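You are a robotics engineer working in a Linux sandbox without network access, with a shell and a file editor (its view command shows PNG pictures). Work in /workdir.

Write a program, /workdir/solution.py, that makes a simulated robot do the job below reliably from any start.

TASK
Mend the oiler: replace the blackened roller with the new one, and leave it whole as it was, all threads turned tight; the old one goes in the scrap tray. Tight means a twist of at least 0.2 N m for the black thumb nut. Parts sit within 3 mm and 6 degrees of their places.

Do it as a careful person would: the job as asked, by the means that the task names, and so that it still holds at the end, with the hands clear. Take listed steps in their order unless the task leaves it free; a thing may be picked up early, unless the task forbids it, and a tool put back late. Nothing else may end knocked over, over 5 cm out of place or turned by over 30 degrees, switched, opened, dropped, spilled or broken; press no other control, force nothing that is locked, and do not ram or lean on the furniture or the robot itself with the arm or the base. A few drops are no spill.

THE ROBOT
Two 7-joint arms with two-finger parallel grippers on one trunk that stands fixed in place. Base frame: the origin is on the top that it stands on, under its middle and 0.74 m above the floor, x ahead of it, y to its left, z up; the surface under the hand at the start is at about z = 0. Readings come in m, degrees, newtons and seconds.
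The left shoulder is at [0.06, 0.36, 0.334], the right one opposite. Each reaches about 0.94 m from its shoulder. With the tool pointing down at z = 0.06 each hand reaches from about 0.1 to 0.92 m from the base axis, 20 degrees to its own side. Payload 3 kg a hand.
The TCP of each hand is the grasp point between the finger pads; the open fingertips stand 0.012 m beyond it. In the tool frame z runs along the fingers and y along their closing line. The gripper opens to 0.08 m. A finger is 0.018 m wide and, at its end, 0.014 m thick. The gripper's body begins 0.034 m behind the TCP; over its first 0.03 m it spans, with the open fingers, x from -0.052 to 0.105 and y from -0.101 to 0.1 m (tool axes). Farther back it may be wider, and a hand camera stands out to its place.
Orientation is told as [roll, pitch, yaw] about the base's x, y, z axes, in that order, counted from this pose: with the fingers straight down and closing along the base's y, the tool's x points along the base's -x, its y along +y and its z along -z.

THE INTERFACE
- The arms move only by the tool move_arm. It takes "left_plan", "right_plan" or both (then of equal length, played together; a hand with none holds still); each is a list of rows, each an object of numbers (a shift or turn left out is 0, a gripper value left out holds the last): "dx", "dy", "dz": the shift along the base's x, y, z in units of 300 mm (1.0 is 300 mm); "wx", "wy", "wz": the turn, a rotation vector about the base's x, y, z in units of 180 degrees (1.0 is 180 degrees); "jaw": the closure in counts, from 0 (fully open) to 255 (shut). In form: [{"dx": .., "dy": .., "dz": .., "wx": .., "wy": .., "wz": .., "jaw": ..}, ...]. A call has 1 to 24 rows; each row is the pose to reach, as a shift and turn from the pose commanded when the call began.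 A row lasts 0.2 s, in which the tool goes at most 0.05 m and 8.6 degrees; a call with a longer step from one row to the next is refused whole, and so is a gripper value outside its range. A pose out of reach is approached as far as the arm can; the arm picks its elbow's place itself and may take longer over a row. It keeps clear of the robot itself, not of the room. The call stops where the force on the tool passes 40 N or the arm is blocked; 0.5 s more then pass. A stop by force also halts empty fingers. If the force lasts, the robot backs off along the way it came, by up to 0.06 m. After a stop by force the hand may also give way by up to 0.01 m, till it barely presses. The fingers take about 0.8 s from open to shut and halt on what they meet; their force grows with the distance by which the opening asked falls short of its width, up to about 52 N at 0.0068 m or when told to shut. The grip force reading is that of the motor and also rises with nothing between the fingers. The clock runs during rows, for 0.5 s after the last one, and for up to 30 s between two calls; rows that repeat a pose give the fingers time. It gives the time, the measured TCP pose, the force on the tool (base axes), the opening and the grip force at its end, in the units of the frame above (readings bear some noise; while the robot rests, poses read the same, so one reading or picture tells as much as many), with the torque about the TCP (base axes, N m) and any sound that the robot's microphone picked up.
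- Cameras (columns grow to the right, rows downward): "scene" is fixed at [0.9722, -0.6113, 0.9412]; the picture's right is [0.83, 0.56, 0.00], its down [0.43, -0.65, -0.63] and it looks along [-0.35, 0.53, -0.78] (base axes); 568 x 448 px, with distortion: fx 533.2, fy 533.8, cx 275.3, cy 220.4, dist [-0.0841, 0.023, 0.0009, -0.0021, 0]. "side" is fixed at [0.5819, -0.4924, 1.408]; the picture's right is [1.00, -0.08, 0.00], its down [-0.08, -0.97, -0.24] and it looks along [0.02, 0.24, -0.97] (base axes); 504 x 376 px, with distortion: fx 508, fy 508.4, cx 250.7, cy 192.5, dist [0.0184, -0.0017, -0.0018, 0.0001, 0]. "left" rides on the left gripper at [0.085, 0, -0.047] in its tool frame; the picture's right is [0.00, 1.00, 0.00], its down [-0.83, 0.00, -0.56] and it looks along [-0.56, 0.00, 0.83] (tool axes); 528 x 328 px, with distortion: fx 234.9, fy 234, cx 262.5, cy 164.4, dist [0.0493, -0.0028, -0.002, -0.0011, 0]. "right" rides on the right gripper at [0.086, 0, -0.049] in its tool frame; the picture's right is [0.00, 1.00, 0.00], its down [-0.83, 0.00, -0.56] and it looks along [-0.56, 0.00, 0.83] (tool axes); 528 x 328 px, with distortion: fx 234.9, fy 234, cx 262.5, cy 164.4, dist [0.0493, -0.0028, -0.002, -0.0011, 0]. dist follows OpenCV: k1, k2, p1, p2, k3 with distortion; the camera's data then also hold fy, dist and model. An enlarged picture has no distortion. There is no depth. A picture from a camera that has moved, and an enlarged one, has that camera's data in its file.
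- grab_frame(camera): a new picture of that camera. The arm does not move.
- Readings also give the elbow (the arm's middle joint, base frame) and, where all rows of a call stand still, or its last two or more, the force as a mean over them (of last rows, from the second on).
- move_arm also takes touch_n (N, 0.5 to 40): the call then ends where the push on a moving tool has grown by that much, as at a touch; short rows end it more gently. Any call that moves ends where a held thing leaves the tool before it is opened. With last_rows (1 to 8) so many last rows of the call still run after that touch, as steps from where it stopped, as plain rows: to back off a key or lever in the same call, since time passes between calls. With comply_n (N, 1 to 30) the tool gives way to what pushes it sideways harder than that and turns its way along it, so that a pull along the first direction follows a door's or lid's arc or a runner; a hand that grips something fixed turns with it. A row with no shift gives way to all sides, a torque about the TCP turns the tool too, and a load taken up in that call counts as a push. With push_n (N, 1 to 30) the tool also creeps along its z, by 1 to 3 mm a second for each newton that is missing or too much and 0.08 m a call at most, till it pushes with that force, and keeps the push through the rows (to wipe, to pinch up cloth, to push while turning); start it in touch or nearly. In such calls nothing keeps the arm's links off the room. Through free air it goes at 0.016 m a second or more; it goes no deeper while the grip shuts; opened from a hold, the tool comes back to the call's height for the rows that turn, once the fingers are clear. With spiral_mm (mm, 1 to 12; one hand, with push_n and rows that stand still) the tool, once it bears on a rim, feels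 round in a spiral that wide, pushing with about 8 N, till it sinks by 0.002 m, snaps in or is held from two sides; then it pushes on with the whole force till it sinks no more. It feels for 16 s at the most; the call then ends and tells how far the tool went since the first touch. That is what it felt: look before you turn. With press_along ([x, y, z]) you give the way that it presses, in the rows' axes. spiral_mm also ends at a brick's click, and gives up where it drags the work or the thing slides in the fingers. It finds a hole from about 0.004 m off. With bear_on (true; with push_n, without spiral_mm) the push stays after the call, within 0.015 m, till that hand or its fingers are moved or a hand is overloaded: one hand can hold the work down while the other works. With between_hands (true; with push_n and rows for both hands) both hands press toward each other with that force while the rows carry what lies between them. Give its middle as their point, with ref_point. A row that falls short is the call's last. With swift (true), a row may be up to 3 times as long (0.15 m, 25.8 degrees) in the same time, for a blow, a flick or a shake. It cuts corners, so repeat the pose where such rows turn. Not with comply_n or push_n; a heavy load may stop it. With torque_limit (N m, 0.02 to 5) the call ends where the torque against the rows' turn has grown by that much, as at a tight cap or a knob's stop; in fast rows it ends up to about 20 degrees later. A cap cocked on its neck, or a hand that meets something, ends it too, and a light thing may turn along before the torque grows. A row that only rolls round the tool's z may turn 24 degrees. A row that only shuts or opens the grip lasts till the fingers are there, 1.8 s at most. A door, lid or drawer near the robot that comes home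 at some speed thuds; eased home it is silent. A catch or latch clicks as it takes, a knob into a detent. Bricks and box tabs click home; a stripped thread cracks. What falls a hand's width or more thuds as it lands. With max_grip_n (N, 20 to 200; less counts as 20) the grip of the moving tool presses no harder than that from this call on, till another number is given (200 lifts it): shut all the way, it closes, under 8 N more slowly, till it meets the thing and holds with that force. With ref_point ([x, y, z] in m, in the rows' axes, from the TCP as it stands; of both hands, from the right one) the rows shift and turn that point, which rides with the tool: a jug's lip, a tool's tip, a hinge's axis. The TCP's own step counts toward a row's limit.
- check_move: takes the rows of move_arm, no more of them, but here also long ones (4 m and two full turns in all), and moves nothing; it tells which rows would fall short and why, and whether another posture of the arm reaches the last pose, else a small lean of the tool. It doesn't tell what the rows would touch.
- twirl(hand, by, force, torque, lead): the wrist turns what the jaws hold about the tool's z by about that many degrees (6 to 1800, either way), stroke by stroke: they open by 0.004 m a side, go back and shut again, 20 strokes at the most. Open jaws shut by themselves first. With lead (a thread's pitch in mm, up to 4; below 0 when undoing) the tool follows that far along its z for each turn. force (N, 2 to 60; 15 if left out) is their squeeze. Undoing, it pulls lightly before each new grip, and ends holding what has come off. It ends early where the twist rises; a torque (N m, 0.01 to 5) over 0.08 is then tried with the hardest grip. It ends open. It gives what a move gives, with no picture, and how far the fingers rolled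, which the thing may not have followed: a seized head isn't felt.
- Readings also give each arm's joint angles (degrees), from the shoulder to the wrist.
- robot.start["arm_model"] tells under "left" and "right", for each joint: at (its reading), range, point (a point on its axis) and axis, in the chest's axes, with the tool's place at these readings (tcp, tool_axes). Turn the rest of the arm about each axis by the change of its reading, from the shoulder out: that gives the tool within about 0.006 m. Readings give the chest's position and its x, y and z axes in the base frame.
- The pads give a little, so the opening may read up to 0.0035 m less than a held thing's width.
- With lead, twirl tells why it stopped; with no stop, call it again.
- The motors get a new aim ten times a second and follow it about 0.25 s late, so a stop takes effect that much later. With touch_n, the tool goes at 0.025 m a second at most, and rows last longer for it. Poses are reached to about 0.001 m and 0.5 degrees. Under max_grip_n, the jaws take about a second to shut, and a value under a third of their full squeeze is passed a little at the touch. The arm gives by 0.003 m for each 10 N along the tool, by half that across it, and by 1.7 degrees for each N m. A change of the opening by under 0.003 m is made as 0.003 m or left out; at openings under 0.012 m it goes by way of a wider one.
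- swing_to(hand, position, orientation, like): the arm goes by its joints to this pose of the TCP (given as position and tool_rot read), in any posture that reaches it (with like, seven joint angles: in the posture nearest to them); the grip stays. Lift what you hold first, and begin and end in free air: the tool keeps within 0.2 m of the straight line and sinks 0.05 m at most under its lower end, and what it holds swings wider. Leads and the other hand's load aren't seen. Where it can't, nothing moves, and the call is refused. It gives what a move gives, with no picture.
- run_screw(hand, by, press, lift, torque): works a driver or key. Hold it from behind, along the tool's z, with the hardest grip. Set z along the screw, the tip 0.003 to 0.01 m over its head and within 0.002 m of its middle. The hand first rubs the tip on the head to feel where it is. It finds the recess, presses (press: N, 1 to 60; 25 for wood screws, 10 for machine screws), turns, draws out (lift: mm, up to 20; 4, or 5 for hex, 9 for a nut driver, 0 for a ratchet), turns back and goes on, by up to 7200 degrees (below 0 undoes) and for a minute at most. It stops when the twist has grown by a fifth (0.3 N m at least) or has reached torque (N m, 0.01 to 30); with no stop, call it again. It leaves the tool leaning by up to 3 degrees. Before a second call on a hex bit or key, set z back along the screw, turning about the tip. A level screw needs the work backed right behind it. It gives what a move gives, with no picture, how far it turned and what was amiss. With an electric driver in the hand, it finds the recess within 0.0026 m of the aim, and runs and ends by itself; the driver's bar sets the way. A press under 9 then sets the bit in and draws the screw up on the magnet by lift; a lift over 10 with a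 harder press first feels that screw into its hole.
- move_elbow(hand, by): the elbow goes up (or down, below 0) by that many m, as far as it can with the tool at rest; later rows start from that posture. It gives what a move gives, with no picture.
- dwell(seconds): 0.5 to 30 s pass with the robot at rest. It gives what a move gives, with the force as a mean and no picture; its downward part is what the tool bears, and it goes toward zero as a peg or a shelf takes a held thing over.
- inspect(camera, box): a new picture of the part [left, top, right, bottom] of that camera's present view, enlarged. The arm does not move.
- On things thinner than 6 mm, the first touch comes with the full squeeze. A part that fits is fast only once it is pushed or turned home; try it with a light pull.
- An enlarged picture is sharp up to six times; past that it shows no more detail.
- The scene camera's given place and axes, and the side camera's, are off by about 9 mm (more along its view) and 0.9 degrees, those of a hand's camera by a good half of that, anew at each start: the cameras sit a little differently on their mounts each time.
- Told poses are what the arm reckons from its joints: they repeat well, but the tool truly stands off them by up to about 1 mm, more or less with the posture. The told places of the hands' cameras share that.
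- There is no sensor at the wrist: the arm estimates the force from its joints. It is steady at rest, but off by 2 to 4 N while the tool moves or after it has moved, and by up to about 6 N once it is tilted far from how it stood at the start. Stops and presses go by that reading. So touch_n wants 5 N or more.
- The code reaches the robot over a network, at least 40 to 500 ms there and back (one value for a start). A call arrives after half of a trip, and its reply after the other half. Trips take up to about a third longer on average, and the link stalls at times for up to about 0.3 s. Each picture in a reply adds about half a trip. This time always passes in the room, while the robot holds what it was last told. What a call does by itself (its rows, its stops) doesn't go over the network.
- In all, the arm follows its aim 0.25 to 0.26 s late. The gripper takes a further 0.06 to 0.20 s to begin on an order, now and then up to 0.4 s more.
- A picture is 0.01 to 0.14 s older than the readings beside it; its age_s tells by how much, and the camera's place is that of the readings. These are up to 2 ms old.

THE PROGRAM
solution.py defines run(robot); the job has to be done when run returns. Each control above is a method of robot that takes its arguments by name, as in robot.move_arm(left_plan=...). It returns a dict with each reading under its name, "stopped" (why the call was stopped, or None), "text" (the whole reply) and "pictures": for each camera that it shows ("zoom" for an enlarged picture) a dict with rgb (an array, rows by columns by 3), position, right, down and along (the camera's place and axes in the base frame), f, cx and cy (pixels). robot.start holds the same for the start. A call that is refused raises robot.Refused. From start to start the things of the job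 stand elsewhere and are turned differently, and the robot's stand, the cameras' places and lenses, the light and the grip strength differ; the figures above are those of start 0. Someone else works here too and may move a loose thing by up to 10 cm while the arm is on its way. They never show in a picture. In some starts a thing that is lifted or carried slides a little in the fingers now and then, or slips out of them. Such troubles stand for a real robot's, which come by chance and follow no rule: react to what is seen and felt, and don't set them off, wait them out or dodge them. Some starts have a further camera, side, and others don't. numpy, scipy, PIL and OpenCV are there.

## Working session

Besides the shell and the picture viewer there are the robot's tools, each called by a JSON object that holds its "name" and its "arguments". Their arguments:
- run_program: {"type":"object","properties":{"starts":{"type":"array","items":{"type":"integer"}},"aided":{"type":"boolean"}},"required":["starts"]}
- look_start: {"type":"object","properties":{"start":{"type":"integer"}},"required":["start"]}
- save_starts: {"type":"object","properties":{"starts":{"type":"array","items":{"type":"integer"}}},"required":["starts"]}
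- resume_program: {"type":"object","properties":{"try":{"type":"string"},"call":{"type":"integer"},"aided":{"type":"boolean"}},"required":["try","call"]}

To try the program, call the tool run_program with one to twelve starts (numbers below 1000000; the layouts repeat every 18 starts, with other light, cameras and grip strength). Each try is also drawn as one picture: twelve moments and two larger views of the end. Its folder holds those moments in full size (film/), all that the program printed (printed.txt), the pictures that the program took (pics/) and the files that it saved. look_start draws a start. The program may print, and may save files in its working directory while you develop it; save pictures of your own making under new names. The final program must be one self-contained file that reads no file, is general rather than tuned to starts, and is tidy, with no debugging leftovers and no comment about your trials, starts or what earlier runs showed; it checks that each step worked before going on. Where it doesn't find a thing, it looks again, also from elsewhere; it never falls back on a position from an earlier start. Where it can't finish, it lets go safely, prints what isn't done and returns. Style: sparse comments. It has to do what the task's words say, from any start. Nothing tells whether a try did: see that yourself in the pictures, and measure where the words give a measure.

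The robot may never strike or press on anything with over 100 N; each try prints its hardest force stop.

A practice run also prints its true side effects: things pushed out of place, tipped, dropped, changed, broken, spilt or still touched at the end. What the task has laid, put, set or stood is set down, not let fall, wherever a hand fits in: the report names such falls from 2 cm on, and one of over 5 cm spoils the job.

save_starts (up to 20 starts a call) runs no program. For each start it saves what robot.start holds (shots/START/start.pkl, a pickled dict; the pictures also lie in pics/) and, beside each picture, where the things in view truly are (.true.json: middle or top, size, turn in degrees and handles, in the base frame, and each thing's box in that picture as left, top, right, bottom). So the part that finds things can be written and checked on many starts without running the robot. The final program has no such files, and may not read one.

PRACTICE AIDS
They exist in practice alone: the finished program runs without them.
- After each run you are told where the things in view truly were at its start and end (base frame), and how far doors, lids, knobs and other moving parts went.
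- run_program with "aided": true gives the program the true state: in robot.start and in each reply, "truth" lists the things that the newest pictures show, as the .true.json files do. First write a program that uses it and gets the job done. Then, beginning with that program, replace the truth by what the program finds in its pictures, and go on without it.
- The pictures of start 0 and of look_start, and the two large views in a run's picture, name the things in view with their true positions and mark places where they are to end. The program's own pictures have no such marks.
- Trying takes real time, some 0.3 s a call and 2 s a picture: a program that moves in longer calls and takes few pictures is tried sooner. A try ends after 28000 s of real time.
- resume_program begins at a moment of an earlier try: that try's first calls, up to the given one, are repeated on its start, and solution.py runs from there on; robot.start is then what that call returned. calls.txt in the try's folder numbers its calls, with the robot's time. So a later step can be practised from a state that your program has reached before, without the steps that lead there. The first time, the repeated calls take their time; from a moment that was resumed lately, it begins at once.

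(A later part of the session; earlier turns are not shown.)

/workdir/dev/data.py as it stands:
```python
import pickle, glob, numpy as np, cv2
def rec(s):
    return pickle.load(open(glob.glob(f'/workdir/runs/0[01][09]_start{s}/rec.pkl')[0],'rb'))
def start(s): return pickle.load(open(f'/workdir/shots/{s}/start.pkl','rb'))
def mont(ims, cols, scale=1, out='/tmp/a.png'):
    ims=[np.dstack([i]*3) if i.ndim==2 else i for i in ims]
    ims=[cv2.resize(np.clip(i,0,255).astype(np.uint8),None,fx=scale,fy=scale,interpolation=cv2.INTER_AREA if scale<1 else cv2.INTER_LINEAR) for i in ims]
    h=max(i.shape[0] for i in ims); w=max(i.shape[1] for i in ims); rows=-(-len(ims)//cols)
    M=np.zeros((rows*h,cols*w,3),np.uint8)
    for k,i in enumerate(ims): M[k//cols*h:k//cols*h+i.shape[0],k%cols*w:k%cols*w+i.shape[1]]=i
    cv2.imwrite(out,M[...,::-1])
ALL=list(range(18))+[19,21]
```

```bash
cd /workdir; cat src/f_job.py
```

```text
# ---------------------------------------------------------------- the job

class Job:
    def __init__(self, robot):
        self.robot = robot
        self.arms = {side: Arm(robot, side) for side in ('left', 'right')}
        self.arm = self.oiler = self.table = self.wood = None
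        self.mount = np.eye(4)
        self.held, self.hold = None, None      # the part in the hand, and its pose in the hand's frame
        self.old = Part('blackened roller', ROLLER, SOOT, (0.048, 0.015, 0.018), 0.03, 0.018)
        self.new = Part('new roller', ROLLER, WHITE, (0.048, 0.015, 0.018), 0.03, 0.018)
        self.upper = Part('yellow roller', ROLLER, YELLOW, (0.048, 0.015, 0.018), 0.03, 0.018)
        self.wick = Part('wick bar', WICK, RED, (0.056, 0.011, 0.012), 0.024, 0.014)
        self.bridge = Part('bridge', BRIDGE, STEEL, (0.07, 0.028, 0.007), 0.028, 0.032)
        self.nuts = [Part(f'{which} thumb nut', NUT, BLACK, (0.0115, 0.0115, 0.01), 0.024, 0.0145)
                     for which in ('first', 'second')]
        self.tray = Part('scrap tray', TRAY, RED, (0.099, 0.054, 0.024))
        self.parts = [self.old, self.new, self.upper, self.wick, self.bridge, *self.nuts, self.tray]

    # ------------------------------------------------------------ looking

    def look(self):
        arm = self.arm
        view = View(self.robot.grab_frame(camera=arm.side)['pictures'][arm.side], self.mount, self.wood)
        return view.without(fingers(arm.opening), arm.pose)

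    def in_oiler(self, part):
        return part.pose is not None and (np.abs(apply(inverse(self.oiler), part.pose[:3, 3])[:2]) < (0.1, 0.036)).all()

    def beside_oiler(self, view):
        view = view.without(FRAME, self.oiler, 5)
        for part in self.parts:
            if part is self.held:
                view = view.without(part.shape, self.arm.pose @ self.hold, 21)
            elif self.in_oiler(part):
                view = view.without(part.shape, part.pose, 7)
        return view

    def find_oiler(self):
        scan = [(x, y) for x in (0.6, 0.4) for y in (-0.15, 0.15, -0.4, 0.4)]
        for place in [*blue_places(self.robot.start['pictures'].values())][:3] + scan:
            for _ in range(2):
                self.use_arm('left' if place[1] > 0 else 'right')
                self.arm.go(self.arm.twisted((*place, HIGH), -45))
                view = self.look()
                sightings = [fit(view, WHOLE, guess, spread_of((0.015, 0.015, 0.012), (0, 0, 6)))
                             for guess, _ in patches(view, STEEL, (0.07, 0.028, 0.1), 0, place, 0.2, 3)]
                pose, support = max(sightings, key=lambda sighting: sighting[1], default=(None, 0))
                if support < 0.55:
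                    break
                place = pose[:2, 3]
                if place[1] * self.arm.sign > -0.03:
                    self.oiler = frame(place, yaw_of(pose))
                    return
        raise Failure('the oiler was not found')

    def use_arm(self, side):
        if self.arm is not self.arms[side]:
            idle = self.arms['left' if side == 'right' else 'right']
            idle.rise(HIGH + 0.05)
            idle.go(frame((0.38, 0.5 * idle.sign, 0.45)))
            self.arm = self.arms[side]
            self.arm.rise(HIGH)
            self.arm.grip(0.08)

    def survey(self):
        """Looks at the oiler from all round, which gives its pose and the true place of the hand's camera."""
        views, guesses = [], []
        for twist, ahead, aside, height in ((-135, 0.02, 0.05, HIGH), (-45, 0.02, -0.05, HIGH), (45, 0.02, 0.05, HIGH),
                                            (135, 0.02, -0.05, HIGH), (135, 0, 0.03, 0.21), (45, 0.02, -0.03, 0.21),
                                            (-45, 0, 0.03, 0.21), (-135, 0.02, -0.03, 0.21)):
            self.arm.go(self.arm.twisted((*self.oiler[:2, 3], height), twist) @ frame((-ahead, aside)))
            view = self.look()
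            guess, support = fit(view, WHOLE, self.oiler, spread_of((0.018, 0.018, 0.012), (0, 0, 3)), 5)
            if support > 0.55:
                views.append(view)
                guesses.append(guess)
        if len(views) < 4:
            raise Mishap('the oiler was not seen clearly')
        oiler, mount, support = calibrate(views, WHOLE, guesses)
        if support < 0.55:
            raise Mishap('the views of the oiler do not agree')
        self.oiler, self.mount, self.wood = oiler, mount, np.median([view.wood for view in views], 0)
        places = [(0, 0, z) for z in (0.015, 0.015, 0.045, 0.075, POST_TOP)] + [(*stud, 0.1) for stud in STUDS]
        for part, place in zip(self.parts, places):
            part.seat = oiler @ frame(place)
            part.pose = None if part is self.new else part.seat
        self.table = Table(oiler[:2, 3])
        views = views[:4]
        for view in views:
            self.table.update(self.beside_oiler(view))
        for part in (self.tray, self.new):
            if not self.recognise(part, views, oiler[:2, 3], 0.5):
                self.hunt(part)

    def recognise(self, part, views, centre, radius, enough=0.66):
        """Takes the best sighting of a part in these views as its pose, if it is good enough."""
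        sightings = []
        for view in views:
            beside = self.beside_oiler(view)
            if part is self.new and self.tray.pose is not None:
                beside = beside.without(TRAY[:1], self.tray.pose, 9)
            sightings += find(beside, part, 0, centre, radius)
        others = [p.pose[:3, 3] for p in self.parts if p is not part and p.shape is part.shape and p.pose is not None]
        sightings = [(pose, quality) for pose, quality in sightings
                     if all(norm(pose[:3, 3] - other) > 0.015 for other in others)]
        pose, quality = max(sightings, key=lambda sighting: sighting[1], default=(None, 0))
        if quality < enough * (0.85 if part is self.tray else 1):
            return False
        if part.pose is not None and abs(wrap(yaw_of(pose) - yaw_of(part.pose))) > 90:
            pose = pose @ frame(yaw=180)
        part.pose = pose
        return True

    def hunt(self, part):
        """Looks for a part from high up: round where it was last, then round the oiler."""
        centres = [] if part.pose is None else [part.pose[:2, 3]]
        centres += [self.oiler[:2, 3] + shift for shift in ((0, 0), (0.15, 0.2 * self.arm.sign), (-0.1, 0.2 * self.arm.sign))]
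        for centre in centres:
            outward = centre - self.arm.shoulder[:2]
            place = self.arm.shoulder[:2] + outward * np.clip(norm(outward), 0.36, 0.7) / norm(outward)
            self.arm.rise(HIGH - 0.04)
            for twist in (45, 135, -45, -135):
                self.arm.go(self.arm.twisted((*place, HIGH - 0.04), twist))
                view = self.look()
                self.table.update(self.beside_oiler(view))
                if self.recognise(part, [view], centre, 0.4):
                    return
        raise Failure(f'the {part.name} was not found')

    def check_hold(self):
        """Measures how the held part sits in the fingers."""
        view, part = self.look(), self.held
        turn = (0, 5, 8) if part is self.bridge else (0, 0, 0) if part in self.nuts else (0, 6, 1)
        hand = self.arm.pose
        aligned = frame(self.hold[:3, 3])
        if part is self.bridge:
            turn = (5, 1, 8)
        shift = (0.001, 0.007, 0.007) if part is self.bridge else (0.007, 0.001, 0.007)
        pose, support = fit(view, part.shape, hand @ self.hold, spread_of(shift, turn), 5)
        if support > 0.5:
            self.hold = inverse(hand) @ pose
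        return support

    # ------------------------------------------------------------ planning

    def obstacles(self, centre, radius, *known):
        """The tops of all that stands near a place; known things count by their shapes alone."""
        tops = self.table.tops()
        for pose, extent in [(self.oiler, (0.104, 0.04))] + [
                (part.pose, np.abs(np.vstack([s.corners for s in part.shape])[:, :2]).max(0) + 0.007) for part in known]:
            tops = tops[(np.abs(apply(inverse(pose), tops)[:, :2]) > extent).any(1)]
        shapes = [(FRAME, self.oiler)] + [(p.shape, p.pose) for p in self.parts if p is not self.held and p.pose is not None]
        tops = np.vstack([tops] + [apply(pose, solid.samples[::3, :3]) for shape, pose in shapes for solid in shape])
        return tops[norm(tops[:, :2] - centre[:2], axis=1) < radius]

    def margin(self, hand, part, tops):
        slack = min(self.arm.slack(hand), self.arm.slack(at_height(hand, CARRY)) + 0.005)
        return min(slack, clearance(hand, part.width + 0.012, tops)) if slack > 0 else slack - 0.02

    def grasps(self, part):
        """The ways to take a part, as the hand's pose in the part's frame, each with its cost."""
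        top = (0, 0, part.grasp)
        if part in self.nuts:
            return [(frame(top, yaw), 0) for yaw in range(0, 360, 30)]
        if part is self.bridge:
            return [(frame(top, yaw), 0 if yaw % 180 == 90 else 0.02) for yaw in range(0, 360, 45)]
        leans = (0, -12, 12, -22, 22) if part.shape is ROLLER and not self.in_oiler(part) else (0,)
        return [(frame(top, yaw) @ motion((-shift, 0, 0, 0, np.radians(lean), 0)),
                 0.03 * abs(shift - 0.008) + abs(lean) / 10000)
                for yaw in (0, 180) for shift in np.arange(-0.036, 0.037, 0.004) for lean in leans]

    def best_goal(self, part, hold, goals, tops):
        """The hand's pose that brings a part held like this to one of the goals with most room, and that room."""
        hands = [goal @ inverse(hold) for goal in goals]
        margins = [-0.05 if tilt_of(hand) > 6 and part is not self.old else self.margin(hand, part, tops) for hand in hands]
        best = np.argmax([min(margin, 0.006) - 1e-5 * k for k, margin in enumerate(margins)])
        return hands[best], margins[best]

    def goals(self, part):
        """Where a part may end, best first, and what stands round there."""
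        if part is self.old:
            goals = [self.tray.pose @ frame((x, 0, TRAY_FLOOR), yaw) for x in (0, -0.01, 0.01) for yaw in (0, 180)]
            return goals, self.obstacles(self.tray.pose[:2, 3], 0.2, self.tray)
        yaws = range(0, 360, 90) if part in self.nuts else (0, 180) if part is self.new else (0,)
        goals = [part.seat @ frame(yaw=yaw) for yaw in yaws]
        return goals, np.vstack([apply(self.oiler, solid.samples[::2, :3]) for solid in FRAME])

    def plan_grasp(self, part, for_good):
        tops = self.obstacles(part.pose[:2, 3], 0.17, part)
        goals = self.goals(part) if for_good and part not in self.nuts else None
        best, best_merit = None, -np.inf
        for grasp, cost in sorted(self.grasps(part), key=lambda option: option[1]):
            if best_merit > 0.06 - cost:
                break
            hand = part.pose @ grasp
            here = self.margin(hand, part, tops)
            there = self.best_goal(part, inverse(grasp), *goals)[1] if goals and here > -0.01 else 0.006 * (not goals)
            merit = 10 * min(here, 0.003) + np.clip(here, 0, 0.006) + 0.018 * (there > 0.002) + np.clip(there, -0.02, 0.006)
            merit -= cost + abs(self.arm.twist(hand) - self.arm.twist(self.arm.pose)) / 2e5
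            if merit > best_merit:
                best, best_merit = grasp, merit
        return best

    def free_spot(self, part):
        """The hand's pose for laying the held part on bare table, with room for it and for the hand."""
        tops = self.obstacles(self.oiler[:2, 3], 0.8)
        anything, tall = KDTree(tops[:, :2]), KDTree(tops[tops[:, 2] > 0.04, :2])
        length, width = np.abs(np.vstack([solid.corners for solid in part.shape])[:, :2]).max(0)
        outline = lattice(np.linspace(-length, length, 5), (-width, width), [0])
        reach = lattice((-0.03, 0.03), (-0.1, -0.05, 0.05, 0.1), [0]).tolist() + [[-0.11, 0, 0], [-0.07, 0, 0], [0.05, 0, 0]]
        places = self.oiler[:3, 3] + lattice(*[np.arange(-0.36, 0.37, 0.015)] * 2, [0])
        radius = norm(places[:, :2] - self.arm.shoulder[:2], axis=1)
        places = places[(radius > 0.37) & (radius < 0.72) & (places[:, 0] > 0.28)]
        options = []
        for turn in (0, -90, 90, 180):
            lying = frame(yaw=yaw_of(self.arm.pose @ self.hold) + turn)
            hand = lying @ inverse(self.hold)
            feet = np.vstack([apply(lying, outline), apply(hand, [(0, y * (part.width / 2 + 0.02), 0) for y in (-1, 1)])])
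            room = anything.query((places[:, None] + feet)[..., :2])[0].min(1)
            headroom = tall.query((places[:, None] + apply(hand, reach))[..., :2])[0].min(1)
            twist = np.abs([self.arm.twist(frame(place) @ hand) for place in places])
            merit = (np.minimum(room, 0.05) + np.minimum(headroom, 0.035) - 0.06 * norm(places - self.oiler[:3, 3], axis=1)
                     - abs(turn) / 30000 - np.maximum(twist - 115, 0) / 500)
            merit[(room < 0.008) | (headroom < 0.012)] = -1
            options.append((merit.max(), frame(places[merit.argmax()]) @ hand))
        merit, hand = max(options, key=lambda option: option[0])
        if merit < -0.5:
            raise Failure(f'there is no room for the {part.name}')
        return hand

    # ------------------------------------------------------------ handling

    def approach(self, part, for_good):
        """Brings the open hand over a part, looking at it on the way; gives the grasp."""
        arm = self.arm
        for _ in range(4):
            grasp = self.plan_grasp(part, for_good)
            arm.travel(part.pose @ grasp)
            if self.in_oiler(part):
                return grasp
            view = self.look()
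            self.table.update(self.beside_oiler(view))
            if not self.recognise(part, [view], part.pose[:2, 3], 0.16):
                self.hunt(part)
                continue
            grasp = self.plan_grasp(part, for_good)
            error = inverse(arm.pose) @ at_height(part.pose @ grasp, CARRY)
            if norm(error[:3, 3]) < 0.04 and abs(yaw_of(error)) < 35:
                return grasp
        raise Mishap(f'the {part.name} is not where it was')

    def take(self, part, for_good):
        arm = self.arm
        grasp = self.approach(part, for_good)
        arm.grip(part.width + 0.012)
        tops = self.obstacles(part.pose[:2, 3], 0.17, part)
        hover = next((h for h in np.arange(0.04, 0.14, 0.01)
                      if clearance(lifted(part.pose @ grasp, h), part.width + 0.012, tops) > 0.015), 0.14)
        arm.settle(at_height(part.pose @ grasp, CARRY))
        arm.go(lifted(part.pose @ grasp, hover))
        if not self.in_oiler(part):
            spread = spread_of((0.003, 0.003, 0.0002), (0, 0, 0 if part in self.nuts else 2))
            pose, support = fit(self.look(), part.shape, part.pose, spread)
            if support < 0.45:
                raise Mishap(f'the {part.name} has been moved')
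            part.pose = pose
        hand = part.pose @ grasp
        arm.settle(lifted(hand, hover))
        arm.lower(hand[2, 3])
        if arm.height > hand[2, 3] + 0.004:
            raise Mishap(f'the hand met something on its way to the {part.name}')
        self.close_on(part)
        arm.rise()

    def close_on(self, part):
        self.arm.grip(0)
        if abs(self.arm.opening - part.width) > 0.003:
            self.arm.grip(part.width + 0.012)
            raise Mishap(f'the fingers missed the {part.name}')
        self.held, self.hold = part, inverse(self.arm.pose) @ part.pose
        self.hold[1, 3] = 0

    def let_go(self):
        self.held.pose = self.arm.pose @ self.hold
        width, self.held = self.held.width, None
        self.arm.grip(width + 0.009)

    def set_down(self, hand):
        self.arm.go(lifted(hand, 0.045))
        self.arm.lower(hand[2, 3] - 0.002)
        if self.arm.height > hand[2, 3] + 0.004:
            self.table.block(hand[:2, 3], 0.04)
            raise Mishap(f'the {self.held.name} met something on its way down')
        self.let_go()
        self.arm.rise()

    def park(self, part):
        hand = self.free_spot(part)
        self.arm.travel(hand)
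        self.check_hold()
        lying = self.arm.pose @ self.hold
        self.set_down(frame(lying[:2, 3], yaw_of(lying)) @ inverse(self.hold))

    def aim(self, part):
        """The hand's pose for the held part's goal; a part that cannot get there as it is held is laid down."""
        hand, margin = self.best_goal(part, self.hold, *self.goals(part))
        if margin < 0.001:
            self.park(part)
            raise Mishap(f'the {part.name} needs another grip')
        return hand

    def scrap(self, part):
        arm = self.arm
        self.aim(part)
        stands = [arm.twisted(self.tray.pose[:2, 3], twist) for twist in range(-135, 136, 15)]
        stands = [at_height(stand @ frame((-0.02, aside)), 0.22) for stand in stands for aside in (-0.15, 0.15)]
        tops = self.obstacles(self.tray.pose[:2, 3], 0.4)
        stand = max(stands, key=lambda p: min(self.margin(p, part, tops), 0.04) - 0.1 * norm(p[:2, 3] - self.oiler[:2, 3]))
        arm.travel(stand, 0.22)
        if not self.recognise(self.tray, [self.look()], self.tray.pose[:2, 3], 0.25):
            self.hunt(self.tray)
        arm.travel(self.aim(part))
        self.check_hold()
        self.set_down(self.aim(part))
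        view = self.look()
        print('scrap', fit(view, part.shape, part.pose, spread_of((0.008, 0.008, 0.002), (0, 0, 5)))[1])

    def insert(self, part):
        """Lowers the held part into its slots or onto its studs."""
        arm = self.arm
        nut = part in self.nuts
        entry = (STUD_TOP if nut or part is self.bridge else POST_TOP) + 0.008 - part.seat[2, 3]

        def goal():
            if nut:
                return lifted(arm.twisted(part.seat[:3, 3], 135) @ frame(-self.hold[:3, 3]), 0.006)
            return self.aim(part)

        arm.travel(goal())
        arm.go(lifted(goal(), entry))
        self.check_hold()
        hand = goal()
        arm.settle(lifted(hand, entry))
        arm.lower(hand[2, 3] - 0.002)
        if arm.height > hand[2, 3] + 0.003:
            raise Mishap(f'the {part.name} did not go in')
        self.let_go()
        if not nut:
            arm.rise()
            view = self.look().without(POSTS, self.oiler) if part is not self.bridge else self.look()
            print('seated', fit(view, part.shape, part.seat, spread_of((0.003, 0.003, 0.003), (0, 2, 2)))[1])

    def unscrew(self, nut):
        arm = self.arm
        hand = lifted(arm.twisted(nut.seat[:3, 3], -135), nut.grasp)
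        arm.travel(hand)
        arm.grip(0.035)
        arm.settle(lifted(hand, 0.03))
        arm.lower(hand[2, 3])
        for stroke in range(14):
            arm.spin(0, 270, 0.00075)
            if abs(arm.opening - nut.width) > 0.003:
                raise Mishap(f'the fingers missed the {nut.name}')
            if stroke >= 7:
                before = arm.height
                arm.play([arm.row((0, 0, 0.003))] * 2)
                if arm.height > before + 0.0015:
                    self.held, self.hold = nut, frame((0, 0, -nut.grasp))
                    return arm.rise()
                arm.play([arm.row((0, 0, -0.003))])
            arm.spin(0.033, -270)
        raise Failure(f'the {nut.name} does not come off')

    def screw(self, nut):
        arm = self.arm
        self.insert(nut)
        arm.settle(lifted(arm.twisted(nut.seat[:3, 3], 135), nut.grasp + 0.006))
        for stroke in range(9):
            arm.spin(0.022, -270, -0.00075 * (stroke < 8))
            arm.spin(0.033, 270 if stroke < 8 else 160)
        arm.spin(0.033, -20, step=4)
        arm.spin(0, -40, step=4)
        self.robot.dwell(seconds=0.5)
        arm.grip(0.033)
        nut.pose = nut.seat
        arm.rise()

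    def recover(self):
        part = self.held
        if part and self.arm.opening < part.width - 0.004:
            fallen = self.arm.pose @ self.hold
            part.pose, self.held = frame(fallen[:2, 3], yaw_of(fallen)), None
            if self.in_oiler(part):
                part.pose = part.seat
        self.arm.rise()

    def move(self, part, deliver):
        for _ in range(6):
            try:
                if self.held is not part:
                    if part in self.nuts and self.in_oiler(part):
                        self.unscrew(part)
                    else:
                        self.take(part, deliver != self.park)
                return deliver(part)
            except Mishap as mishap:
                print(f'Trying again: {mishap}')
                self.recover()
        raise Failure(f'the {part.name} could not be moved')

    def work(self):
        self.find_oiler()
        self.survey()
        for part in (*self.nuts, self.bridge, self.wick, self.upper):
            self.move(part, self.park)
        self.move(self.old, self.scrap)
        for part in (self.new, self.upper, self.wick, self.bridge):
            self.move(part, self.insert)
        for nut in self.nuts[::-1]:
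            self.move(nut, self.screw)
        self.arm.rise(0.3)


def run(robot):
    job = Job(robot)
    try:
        job.work()
    except (Failure, Mishap, robot.Refused) as failure:
        print(f'Not done: {failure}')
```

```bash
cd /workdir; cat dev/hook.py; cat dev/sum.sh; cat build.sh; cat dev/vis.py
```

```text
# ======== development hook
import pickle as _pk, traceback as _tb, sys as _sys
_print = print
_REC = []
_STATE = dict(n=0, clock=0, truth={}, last=None)
def log(*a):
    with open('log.txt', 'a') as f: _print(*a, file=f)
def print(*a):
    log('PRINT', *a)
    if str(a[0])[:1].isupper(): _print(f"[{_STATE['n']} {_STATE['clock']}]", *[str(x)[:110] for x in a])
def _fmt(P): return np.r_[P[:3,3]*1000, Rotation.from_matrix(P[:3,:3]).as_euler('xyz',degrees=True)].round(1).tolist()
def _where():
    return '>'.join(f.name for f in _tb.extract_stack()[:-2] if f.name in Job.__dict__ or f.name in Arm.__dict__).replace('work>','').replace('>play','')
class _Proxy:
    def __init__(s, robot): s.r = robot; s.start = robot.start; s.Refused = robot.Refused
    def __getattr__(s, name):
        def call(**kw):
            r = getattr(s.r, name)(**kw); _STATE['n'] += 1; _STATE['clock'] = r.get('clock') or _STATE['clock']
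            h = kw.get('camera') or ('left' if 'left_plan' in kw else 'right' if 'right_plan' in kw else _STATE['last']); _STATE['last'] = h
            extra = [l[:150] for l in r['text'].split('\n') if any(w in l.lower() for w in ('sound', 'heard', 'short', 'microph'))]
            if name == 'grab_frame': log(_STATE['n'], 'LOOK', _where())
            else: log(_STATE['n'], r.get('clock'), _where(), r.get(h+'_position'), r.get(h+'_tool_rot'), 'F', r.get(h+'_ft_force'), 'Tz', r.get(h+'_ft_torque',[0]*3)[2], 'op', r.get(h+'_opening'), r.get(h+'_finger_force'), 'J', [round(x) for x in r.get(h+'_joint angles',[])], ('STOP ' + r['stopped'][:120]) if r['stopped'] else '', *extra)
            if name == 'grab_frame':
                pic = dict(r['pictures'][h]); pic['png'] = cv2.imencode('.png', np.ascontiguousarray(pic.pop('rgb')))[1]
                J = _STATE['job']
                _REC.append(dict(n=_STATE['n'], tag=_where(), pic=pic, truth=r.get('truth'), hand=h, read={k: v for k, v in J.arm.reading.items() if k.startswith(h)}, mount=J.mount, wood=J.wood, oiler=J.oiler, held=J.held and J.held.name, hold=J.hold, poses={p.name: p.pose for p in J.parts}))
                for t in r.get('truth') or []:
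                    if 'centre' in t and 'nut' not in t['name']:
                        old = _STATE['truth'].get(t['name']); _STATE['truth'][t['name']] = t
                        if old and norm(np.subtract(old['centre'], t['centre'])) > 0.004 and any(w in t['name'] for w in ('tray', 'rest', 'leaflet')): log('   MOVED', t['name'], old['centre'], t['centre'])
                _STATE['now'] = r.get('truth') or []
            return r
        return call
def _err(part, pose):
    key = {'yellow roller': 'yellow upper', 'wick bar': 'wick'}.get(part.name, 'nut' if 'nut' in part.name else part.name)
    ts = [t for t in _STATE.get('now', []) if key in t['name'] and 'centre' in t]
    if not ts or pose is None: return None
    t = min(ts, key=lambda t: norm(np.subtract(t['centre'][:2], pose[:2,3])))
    c = apply(pose, (0, 0, t['size'][2]/2))
    return 'err', ((c - t['centre']) @ pose[:3,:3] * 1000).round(1).tolist(), round(float(wrap(yaw_of(pose)-t['yaw'], 180)), 1), 'true', t['centre'], t['tilt']
_fit = fit
def fit(view, shape, guess, spread, tries=3):
    p, q = _fit(view, shape, guess, spread, tries)
    if _sys._getframe(1).f_code.co_name not in ('find', '<listcomp>'):
        part = _sys._getframe(1).f_locals.get('part')
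        log('   FIT', _sys._getframe(1).f_code.co_name, part and part.name, round(q, 2), 'delta', _fmt(inverse(guess) @ p), *(isinstance(part, Part) and _err(part, p) or ()))
    return p, q
_find = find
def find(view, part, *a):
    out = list(_find(view, part, *a))
    log('   FIND', part.name, [(_fmt(p)[:3], round(float(q), 2)) for p, q in out], *(out and _err(part, max(out, key=lambda x: x[1])[0]) or ()))
    return out
_calibrate = calibrate
def calibrate(*a):
    o = _calibrate(*a); log('   CAL', _fmt(o[0]), _fmt(o[1]), round(o[2], 2)); return o
_init = Job.__init__
def _init2(s, robot): _init(s, robot); _STATE['job'] = s
Job.__init__ = _init2
_run = run
def run(robot):
    try: _run(_Proxy(robot))
    except Exception: _print(_tb.format_exc()[-500:]); log(_tb.format_exc())
    finally:
        _pk.dump(_REC, open('rec.pkl', 'wb')); _print('end', _STATE['n'], _STATE['clock'])
#!/bin/bash
grep -E "FIT|FIND|CAL|MOVED|PRINT|STOP|sound|heard" $1/log.txt | grep -v "FIT survey" | sed -E 's/ (J|F) \[[^]]*\]//g; s/np.float64//g' | cut -c1-${2:-190}
#!/bin/bash
cd /workdir; cat src/[a-z]_*.py > solution.py; for f in "$@"; do cat dev/$f.py >> solution.py; done; python -m py_compile solution.py && wc -l solution.py
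import sys; sys.path.insert(0,'/workdir/dev')
from data import *
import glob as _g
for _f in sorted(_g.glob('/workdir/src/[a-z]_*.py')): exec(compile(open(_f).read(),_f,'exec'))
def hand_of(read,h):
    P=frame(read[h+'_position']); P[:3,:3]=Rotation.from_euler('xyz',read[h+'_tool_rot'],degrees=True).as_matrix(); return P
def mkview(r,mount=np.eye(4),wood=None):
    v=View(r['pic'],mount,wood); h=r['hand']; v.hand=hand_of(r['read'],h); return v.without(fingers(r['read'][h+'_opening']),v.hand)
def draw(v,items,S=2,crop=None):
    im=cv2.resize(v.rgb*(0.6+0.4*v.usable[...,None]),None,fx=S,fy=S,interpolation=cv2.INTER_CUBIC).clip(0,255).astype(np.uint8); allp=[]
    for shape,pose in items:
        p,_=contour(shape,apply(inverse(pose),v.pose[:3,3])); q=((v.project(apply(pose,p))+0.5)*S-0.5).round().astype(int); allp.append(q)
        for u,w in q:
            if 0<=u<im.shape[1] and 0<=w<im.shape[0]: im[w,u]=(0,255,0); im[w,max(u-1,0)]=(0,255,0)
    if crop:
        c=np.vstack(allp); c=(c.min(0).clip(0)+np.minimum(c.max(0),im.shape[1::-1]))//2; x=int(np.clip(c[0]-crop[0]//2,0,max(0,im.shape[1]-crop[0]))); y=int(np.clip(c[1]-crop[1]//2,0,max(0,im.shape[0]-crop[1])))
        im=im[y:y+crop[1],x:x+crop[0]]
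    return im
def true_of(R,name):
    return next(t for r in R for t in r['truth'] if t['name']==name and 'centre' in t)
def fmt(P): return np.r_[P[:3,3]*1000,Rotation.from_matrix(P[:3,:3]).as_euler('xyz',degrees=True)].round(2).tolist()
```

```bash
cd /workdir; dev/sum.sh runs/012_start0 170 | cut -c1-200
```

```text
   FIT find_oiler None 0.8 delta [3.3, 5.9, -7.5, 0.0, 0.0, 0.3]
   FIT find_oiler None 0.43 delta [10.8, 7.4, -21.1, 0.0, 0.0, 2.8]
   CAL [599.7, -145.2, 0.0, 0.0, 0.0, -0.1] [1.4, -1.1, -7.8, -0.2, -0.7, 0.1] 0.77
   FIND scrap tray [([864.0, -29.0, 0.4], 0.73), ([602.6, -150.3, 0.4], 0.5)] err [-1.0, 1.0, 0.4] -0.2 true [0.865, -0.03, 0.015] 0
   FIND scrap tray [([864.3, -28.7, -1.5], 0.7), ([619.4, -134.1, 2.3], 0.41)] err [-0.7, 1.3, -1.5] -0.1 true [0.865, -0.03, 0.015] 0
   FIND scrap tray [([864.2, -29.7, 0.3], 0.67), ([597.3, -126.6, -0.0], 0.41)] err [-0.8, 0.3, 0.3] -0.2 true [0.865, -0.03, 0.015] 0
   FIND scrap tray [([567.8, -160.8, 2.8], 0.41)] err [-296.4, -132.6, 2.8] -0.4 true [0.865, -0.03, 0.015] 0
   FIND new roller [([683.4, -266.1, -1.3], 0.9), ([350.0, -165.3, 0.4], 0.39), ([981.4, -435.1, -1.7], 0.47)] err [-0.6, 1.1, -1.3] -0.3 true [0.684, -0.265, 0.015] 0
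   FIND new roller [([686.5, -266.8, -5.7], 0.86), ([490.9, 154.3, 0.5], 0.56), ([777.2, 120.6, -0.1], 0.45)] err [-2.9, -1.0, -5.7] 0.2 true [0.684, -0.265, 0.015] 0
   FIND new roller [([424.8, 162.1, -1.9], 0.56), ([114.6, 324.6, 1.2], 0.48), ([282.0, 29.5, -1.0], 0.45)] err [384.8, -318.7, -1.9] 35.9 true [0.684, -0.265, 0.015] 0
   FIND new roller [([683.6, -266.0, -0.9], 0.86), ([274.7, 32.6, -1.0], 0.45), ([126.3, -354.2, 0.6], 0.45)] err [-0.6, 0.9, -0.9] -0.3 true [0.684, -0.265, 0.015] 0
   FIT check_hold first thumb nut 0.77 delta [0.8, 0.4, 0.1, 0.0, 0.0, 0.0] err [0.5, 0.7, -0.2] -72.4 true [0.555, -0.28, 0.158] 0
53 132.2 move>park>set_down>lower [0.5548, -0.2796, 0.0144] [0.1, -0.1, 112.3] Tz 0.02 op 0.0234 52.3 STOP stopped in row 11 (right hand): the force on the tool changed b
   FIT check_hold second thumb nut 0.78 delta [0.6, -0.1, -0.8, 0.0, 0.0, 0.0] err [0.7, -0.2, 0.1] 15.5 true [0.675, -0.01, 0.157] 0
   FIT check_hold bridge 0.64 delta [0.7, 0.1, 0.6, -0.9, 0.7, 0.6] err [0.7, 0.1, 0.8] 0.4 true [0.57, -0.37, 0.156] 0
101 245.3 move>park>set_down>lower [0.5698, -0.3699, 0.0329] [-0.6, -1.0, 89.9] Tz -0.12 op 0.0278 52.0 STOP stopped in row 11 (right hand): the force on the tool changed
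   FIT check_hold wick bar 0.71 delta [-0.1, -0.4, -1.2, -0.0, -1.0, 0.3] err [-0.2, -0.3, -0.4] 0.4 true [0.435, -0.28, 0.157] 0
120 278.8 move>park>set_down>lower [0.4268, -0.2804, 0.0148] [-0.3, -0.9, -0.4] Tz 0.19 op 0.0234 52.4 STOP stopped in row 11 (right hand): the force on the tool changed 
   FIT check_hold yellow roller 0.9 delta [0.5, -0.2, 1.3, 0.0, -0.1, -0.2] err [0.3, -0.3, 0.5] -0.4 true [0.555, 0.005, 0.162] 0
138 307.8 move>park>set_down>lower [0.547, 0.0054, 0.018] [-0.1, 0.2, 0.0] Tz 0.14 op 0.029 51.8 STOP stopped in row 11 (right hand): the force on the tool changed by as 
   FIT check_hold blackened roller 0.89 delta [1.0, -0.3, -0.8, 0.0, 1.2, -0.1] err [0.5, -0.5, -0.7] -0.2 true [0.78, -0.371, 0.162] 1
PRINT Trying again: the blackened roller needs another grip
   FIND blackened roller [([780.1, -370.6, -1.5], 0.58)] err [1.1, 0.5, -1.5] -0.2 true [0.779, -0.371, 0.015] 0
   FIND blackened roller [([779.6, -369.8, -3.8], 0.88), ([637.1, -18.8, 0.1], 0.43), ([693.3, -161.2, -0.7], 0.32)] err [0.6, 1.2, -3.8] -0.1 true [0.779, -0.371, 0.015]
   FIND blackened roller [([780.2, -370.5, -1.1], 0.62)] err [1.2, 0.5, -1.1] -0.3 true [0.779, -0.371, 0.015] 0
   FIND blackened roller [([779.0, -369.8, -3.6], 0.89), ([691.6, -161.1, -0.4], 0.32), ([636.6, -18.6, -0.3], 0.43)] err [0.0, 1.2, -3.6] 0.0 true [0.779, -0.371, 0.015]
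   FIND blackened roller [([790.9, -370.4, 0.1], 0.47)] err [11.9, 0.7, 0.1] -0.2 true [0.779, -0.371, 0.015] 0
   FIND blackened roller [([779.1, -370.2, -3.1], 0.9), ([636.5, -18.8, 0.1], 0.43), ([697.9, -165.1, 0.6], 0.37)] err [0.1, 0.8, -3.1] -0.1 true [0.779, -0.371, 0.015] 0
   FIND blackened roller [([780.5, -370.6, -1.5], 0.59)] err [1.5, 0.4, -1.5] -0.2 true [0.779, -0.371, 0.015] 0
   FIND blackened roller [([779.2, -370.2, -3.3], 0.89), ([636.0, -17.6, -0.9], 0.43), ([694.1, -157.2, -2.0], 0.37)] err [0.2, 0.8, -3.3] -0.3 true [0.779, -0.371, 0.015
PRINT Trying again: the blackened roller is not where it was
   FIND blackened roller [([779.9, -370.6, -1.1], 0.61)] err [0.9, 0.4, -1.1] -0.4 true [0.779, -0.371, 0.015] 0
   FIND blackened roller [([779.1, -370.1, -3.6], 0.91), ([636.2, -18.8, -0.5], 0.43), ([696.1, -155.7, 0.2], 0.34)] err [0.1, 0.9, -3.6] -0.2 true [0.779, -0.371, 0.015]
   FIND blackened roller [([780.1, -370.6, -1.2], 0.61)] err [1.1, 0.5, -1.2] -0.3 true [0.779, -0.371, 0.015] 0
   FIND blackened roller [([779.2, -370.0, -2.9], 0.9), ([636.9, -19.9, 0.4], 0.44), ([689.4, -161.4, -0.9], 0.34)] err [0.2, 1.0, -2.9] 0.0 true [0.779, -0.371, 0.015] 0
   FIND blackened roller [([779.0, -370.6, -1.6], 0.7)] err [-0.0, 0.4, -1.6] -0.1 true [0.779, -0.371, 0.015] 0
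   FIT take blackened roller 0.89 delta [0.1, -0.0, 1.0, 0.0, 0.0, -0.0] err [0.1, 0.4, -0.6] -0.1 true [0.779, -0.371, 0.015] 0
   FIND scrap tray [([864.8, -28.7, -0.9], 0.67)] err [-0.2, 1.3, -0.9] -0.1 true [0.865, -0.03, 0.015] 0
   FIT check_hold blackened roller 0.87 delta [-0.3, -0.6, 0.2, -0.0, -0.7, -0.1] err [-0.8, -0.5, -0.3] -0.6 true [0.855, -0.029, 0.162] 0
   FIT scrap blackened roller 0.78 delta [0.2, 0.6, -0.6, 0.0, 0.0, 0.1] err [-1.0, 0.4, -1.0] -0.2 true [0.857, -0.028, 0.019] 0
PRINT scrap 0.7838673341813146
   FIND new roller [([683.9, -265.0, 0.9], 0.91), ([606.4, -349.0, -0.7], 0.34)] err [0.1, 0.1, 0.9] -0.0 true [0.684, -0.265, 0.015] 0
   FIT take new roller 0.89 delta [0.1, 0.2, -0.0, 0.0, 0.0, -0.0] err [0.1, 0.3, 0.9] -0.0 true [0.684, -0.265, 0.015] 0
   FIT check_hold new roller 0.83 delta [0.3, -0.2, -0.1, -0.0, 0.1, -0.0] err [-0.7, -0.3, 1.3] -0.4 true [0.601, -0.145, 0.114] 0
227 479.4 move>insert>lower [0.5887, -0.1449, 0.0334] [0.2, -0.1, -0.4] Tz 0.06 op 0.029 52.1 STOP stopped in row 19 (right hand): the force on the tool changed by as muc
   FIT insert new roller 0.82 delta [-0.5, 0.1, 4.5, -0.0, 3.9, -0.7] err [-1.1, -0.1, 4.4] -0.8 true [0.601, -0.145, 0.03] 0
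PRINT seated 0.8163381595088132
   FIND yellow roller [([555.2, 4.9, 0.3], 0.89)] err [0.2, -0.1, 0.3] -0.2 true [0.555, 0.005, 0.015] 0
   FIT take yellow roller 0.83 delta [0.1, 0.2, 0.4, 0.0, 0.0, 0.0] err [0.3, 0.1, 0.7] -0.2 true [0.555, 0.005, 0.015] 0
   FIT check_hold yellow roller 0.87 delta [-0.6, 1.0, -0.6, 0.0, -0.1, -0.5] err [-0.2, 0.9, 0.0] -0.5 true [0.284, 0.125, 0.161] 0
247 516.0 move>insert>aim>park>set_down>lower [0.2474, 0.1251, 0.0188] [-0.2, -0.2, -0.1] Tz 0.12 op 0.029 51.7 STOP stopped in row 11 (right hand): the force on the tool
PRINT Trying again: the yellow roller needs another grip
   FIND yellow roller [([284.2, 124.3, -0.3], 0.9)] err [0.2, -0.7, -0.3] 0.2 true [0.284, 0.125, 0.015] 0
   FIT take yellow roller 0.83 delta [-0.0, -0.0, 0.1, 0.0, 0.0, -0.2] err [-0.3, 0.7, -0.2] -0.0 true [0.284, 0.125, 0.015] 0
   FIT check_hold yellow roller 0.86 delta [0.0, 0.1, 0.3, -0.0, -0.4, 0.2] err [-0.2, 0.2, 0.5] 0.2 true [0.284, 0.215, 0.161] 0
268 550.0 move>insert>aim>park>set_down>lower [0.2589, 0.2163, 0.018] [-0.6, -12.6, -1.1] Tz 0.05 op 0.0291 52.5 STOP stopped in row 11 (right hand): the force on the too
PRINT Trying again: the yellow roller needs another grip
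   FIND yellow roller [([283.4, 215.5, 0.4], 0.89)] err [-0.6, -0.5, 0.4] 0.3 true [0.284, 0.216, 0.015] 0
   FIT take yellow roller 0.82 delta [-0.0, -0.3, 0.1, 0.0, 0.0, 0.1] err [0.6, 0.2, 0.5] 0.3 true [0.284, 0.216, 0.015] 0
   FIT check_hold yellow roller 0.83 delta [0.3, -0.5, -0.1, 0.0, -1.0, -0.1] err [0.5, -0.4, 0.4] -0.0 true [0.599, -0.145, 0.114] 0
291 590.6 move>insert>lower [0.6119, -0.1441, 0.0639] [-0.1, -0.7, -179.9] Tz 0.12 op 0.029 52.0 STOP stopped in row 13 (right hand): the force on the tool changed by as 
   FIT insert yellow roller 0.87 delta [0.5, 0.5, 2.1, 0.0, -2.8, 0.2] err [-0.4, -0.7, 2.1] 0.1 true [0.6, -0.144, 0.06] 0
PRINT seated 0.8742906705830625
   FIND wick bar [([435.6, -280.6, 2.5], 0.89)] err [0.6, -0.6, 2.0] -0.1 true [0.435, -0.28, 0.008] 0
   FIT take wick bar 0.81 delta [0.2, -0.0, -0.7, 0.0, 0.0, -0.0] err [-0.4, 0.6, 1.3] -0.1 true [0.435, -0.28, 0.008] 0
   FIT check_hold wick bar 0.74 delta [0.7, -0.1, -2.5, 0.0, 1.3, -0.4] err [-0.6, 0.4, -0.7] 0.3 true [0.601, -0.146, 0.106] 0
316 628.4 move>insert>lower [0.5911, -0.1447, 0.0904] [-0.3, -1.0, 0.2] Tz 0.19 op 0.0232 52.0 STOP stopped in row 7 (right hand): the force on the tool changed by as muc
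   FIT insert wick bar 0.88 delta [-3.7, 0.6, 5.0, -0.0, 2.9, -0.3] err [-3.9, 0.3, 5.3] -0.4 true [0.6, -0.145, 0.082] 0
PRINT seated 0.879958357890773
   FIND bridge [([569.8, -369.6, -0.0], 0.78)] err [-0.2, -0.6, -0.0] -0.1 true [0.57, -0.369, 0.023] 0
   FIT take bridge 0.72 delta [0.2, 0.2, 0.3, 0.0, 0.0, 0.1] err [-0.0, -0.4, 0.2] -0.1 true [0.57, -0.369, 0.023] 0
   FIT check_hold bridge 0.65 delta [0.9, -1.1, 1.1, -1.0, 0.4, 0.3] err [0.9, -0.2, 1.6] 0.2 true [0.6, -0.146, 0.148] 0
340 662.6 move>insert>lower [0.5991, -0.145, 0.1238] [-0.1, -0.7, 89.8] Tz 0.21 op 0.0277 52.0 STOP stopped in row 9 (right hand): the force on the tool changed by as muc
   FIT insert bridge 0.66 delta [-0.9, 0.2, 0.3, -0.0, -0.1, -0.5] err [-0.2, -0.0, 0.3] -0.6 true [0.599, -0.145, 0.115] 0
PRINT seated 0.6586880070085183
   FIND second thumb nut [([673.8, -8.2, -1.8], 0.81)] err [-1.2, 0.8, -1.8] 83.0 true [0.675, -0.009, 0.007] 0
   FIND second thumb nut [([673.8, -9.2, -1.4], 0.84)] err [-1.2, -0.2, -1.4] 83.0 true [0.675, -0.009, 0.007] 0
   FIT take second thumb nut 0.81 delta [-0.2, 0.3, 0.1, 0.0, 0.0, 0.0] err [1.0, 0.5, -1.3] 83.0 true [0.675, -0.009, 0.007] 0
   FIT check_hold second thumb nut 0.82 delta [0.3, -0.1, 1.4, 0.0, 0.0, -0.0] err [1.4, -0.1, 0.3] 83.1 true [0.658, -0.127, 0.14] 1
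367 701.8 move>screw>insert>lower [0.6577, -0.127, 0.1297] [0.0, 0.0, -159.0] Tz 0.18 op 0.0237 51.8 STOP stopped in row 5 (right hand): the force on the tool changed by 
368 703.4 move>screw>insert>lower [0.6571, -0.1268, 0.1189] [0.0, 0.0, -159.0] Tz -0.06 op 0.0237 52.0 STOP stopped in row 4 (right hand): the force on the tool changed b
   FIND first thumb nut [([554.5, -278.8, -1.8], 0.82), ([390.9, -135.6, 0.5], 0.18), ([429.8, -179.8, 1.2], 0.4)] err [-0.5, 0.2, -1.8] -5.0 true [0.555, -0.279, 0.007] 
   FIND first thumb nut [([553.9, -279.2, -1.8], 0.82), ([432.1, -164.3, -0.4], 0.37), ([439.5, -186.2, -0.9], 0.45)] err [-1.1, -0.2, -1.8] -5.0 true [0.555, -0.279, 0.0
   FIND first thumb nut [([553.6, -279.7, -1.4], 0.85), ([429.8, -178.4, -0.5], 0.47), ([440.0, -185.7, -0.8], 0.37)] err [-1.4, -0.7, -1.4] -5.0 true [0.555, -0.279, 0.0
   FIND first thumb nut [([553.9, -278.8, -2.3], 0.82), ([432.2, -143.9, -1.1], 0.38), ([429.7, -187.5, -0.6], 0.38)] err [-1.1, 0.2, -2.3] -5.0 true [0.555, -0.279, 0.00
   FIT take first thumb nut 0.84 delta [0.3, -0.8, 0.6, 0.0, 0.0, 0.0] err [1.4, -1.0, -1.7] -5.0 true [0.555, -0.279, 0.007] 0
413 806.6 move>take>lower [0.5537, -0.2781, 0.0125] [-0.2, 0.2, 119.9] Tz -0.1 op 0.0365 0.3 STOP stopped in row 12 (right hand): the force on the tool changed by as much
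   FIT check_hold first thumb nut 0.79 delta [-0.0, 0.7, 1.8, -0.0, 0.0, -0.0] err [0.7, -1.0, -0.2] -5.4 true [0.544, -0.163, 0.141] 0
422 820.6 move>screw>insert>lower [0.5415, -0.1634, 0.1185] [-0.1, 0.0, -158.1] Tz 0.08 op 0.0238 51.7 STOP stopped in row 7 (right hand): the force on the tool changed b
```

```bash
cd /workdir; ls runs/012_start0 runs/012_start0/film; cat runs/012_start0/printed.txt | head -30; sed -n '/^150 /,/^168 /p' runs/012_start3/log.txt | cut -c1-210
```

```text
runs/012_start0:
calls.txt
film
film.png
log.txt
pics
printed.txt
rec.pkl
solution.py

runs/012_start0/film:
00_0s.png
01_44s.png
02_72s.png
03_114s.png
04_171s.png
05_216s.png
06_298s.png
07_375s.png
08_521s.png
09_719s.png
10_798s.png
11_901s.png
[158 342.6] Trying again: the blackened roller needs another grip
[178 386.1] Trying again: the blackened roller is not where it was
[249 519.8] Trying again: the yellow roller needs another grip
[270 553.7] Trying again: the yellow roller needs another grip
end 450 901.2
150 LOOK move>scrap>check_hold>look
   FIT check_hold blackened roller 0.91 delta [-0.2, -0.7, 0.2, -0.0, 1.1, 0.0] err [-0.1, 0.0, 0.1] 0.3 true [0.419, 0.048, 0.163] 0
151 320.1 move>scrap>set_down>go [0.4109, 0.0495, 0.0667] [-0.1, -0.7, 0.9] F [0.5, 0.7, -0.1] Tz 0.02 op 0.029 45.1 J [44, 18, -3, 143, 1, 18, 42] 
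152 323.0 move>scrap>set_down>lower [0.411, 0.0494, 0.0224] [-0.1, -0.7, 0.9] F [1.2, 0.0, 0.8] Tz 0.01 op 0.029 44.5 J [44, 26, -2, 141, 2, 13, 41] STOP stopped in row 11 (left hand): the force on the tool cha
153 324.0 move>scrap>set_down>let_go>grip [0.4109, 0.0494, 0.0223] [-0.1, -0.6, 0.9] F [0.6, 0.0, 0.7] Tz 0.02 op 0.0389 0.1 J [44, 26, -2, 141, 2, 13, 41] 
154 326.4 move>scrap>set_down>rise>go [0.4109, 0.05, 0.1648] [-0.1, -0.6, 0.9] F [0.8, -0.1, 0.1] Tz 0.05 op 0.0389 0.1 J [44, 3, -3, 144, 0, 33, 43] 
155 LOOK move>scrap>look
   FIT scrap blackened roller 0.88 delta [0.6, 0.0, -2.5, 0.0, 0.0, -0.2] err [0.6, -0.2, -1.3] 0.2 true [0.419, 0.049, 0.019] 0
PRINT scrap 0.8808507645272047
156 330.3 move>take>approach>travel>go [0.3541, 0.3041, 0.1651] [0.3, -0.1, -105.1] F [1.0, 1.2, 1.2] Tz -0.08 op 0.0389 0.0 J [32, -28, -28, 173, -23, 34, -79] 
157 LOOK move>take>approach>look
   FIND new roller [([350.9, 292.9, 1.4], 0.89)] err [-0.1, 0.0, 1.4] 0.2 true [0.351, 0.293, 0.015] 0
158 332.1 move>take>approach>travel>go [0.3415, 0.258, 0.1649] [-0.2, 0.3, -105.0] F [-0.8, 0.9, 0.7] Tz -0.05 op 0.0389 0.1 J [38, -27, -23, 173, -19, 34, -72] 
159 LOOK move>take>approach>look
   FIND new roller [([351.1, 292.7, 1.0], 0.9)] err [-0.3, -0.2, 1.0] 0.2 true [0.351, 0.293, 0.015] 0
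160 334.0 move>take>grip [0.3416, 0.2581, 0.165] [-0.2, 0.2, -105.0] F [-0.9, 1.0, 0.7] Tz -0.05 op 0.0419 0.1 J [38, -27, -24, 173, -19, 34, -72] 
161 335.0 move>take>settle>go [0.3423, 0.2576, 0.1648] [0.2, -0.1, -104.5] F [-0.4, 1.5, -0.8] Tz -0.06 op 0.0419 0.1 J [38, -27, -24, 173, -19, 33, -72] 
162 336.0 move>take>settle>go [0.3416, 0.2581, 0.1646] [-0.2, 0.2, -105.0] F [-0.4, 1.3, 0.9] Tz -0.08 op 0.0419 0.0 J [38, -27, -24, 173, -19, 34, -72] 
163 337.0 move>take>settle>go [0.3423, 0.2574, 0.1657] [0.2, -0.1, -105.0] F [-0.9, 1.0, 0.0] Tz 0.05 op 0.0419 0.0 J [38, -27, -24, 173, -19, 33, -72] 
164 338.6 move>take>go [0.3413, 0.2583, 0.0686] [-0.1, -0.2, -104.9] F [0.1, 0.4, 0.1] Tz 0.05 op 0.0419 0.1 J [52, 1, -30, 173, 7, 6, -90] 
165 LOOK move>take>look
   FIT take new roller 0.13 delta [-3.4, -1.4, 0.1, 0.0, 0.0, -1.7] err [-59.3, -84.9, 1.1] -83.5 true [0.287, 0.37, 0.015] 92
PRINT Trying again: the new roller has been moved
166 340.9 move>recover>rise>go [0.3415, 0.2588, 0.1652] [-0.1, -0.3, -104.9] F [0.2, 0.5, 0.0] Tz -0.11 op 0.0419 0.0 J [40, -28, -27, 173, -22, 34, -71] 
167 342.0 move>take>approach>travel>go [0.3418, 0.2578, 0.1648] [-0.2, 0.2, -104.5] F [-0.1, 1.2, 0.6] Tz -0.07 op 0.0419 0.1 J [40, -27, -27, 173, -22, 34, -70] 
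168 LOOK move>take>approach>look
```

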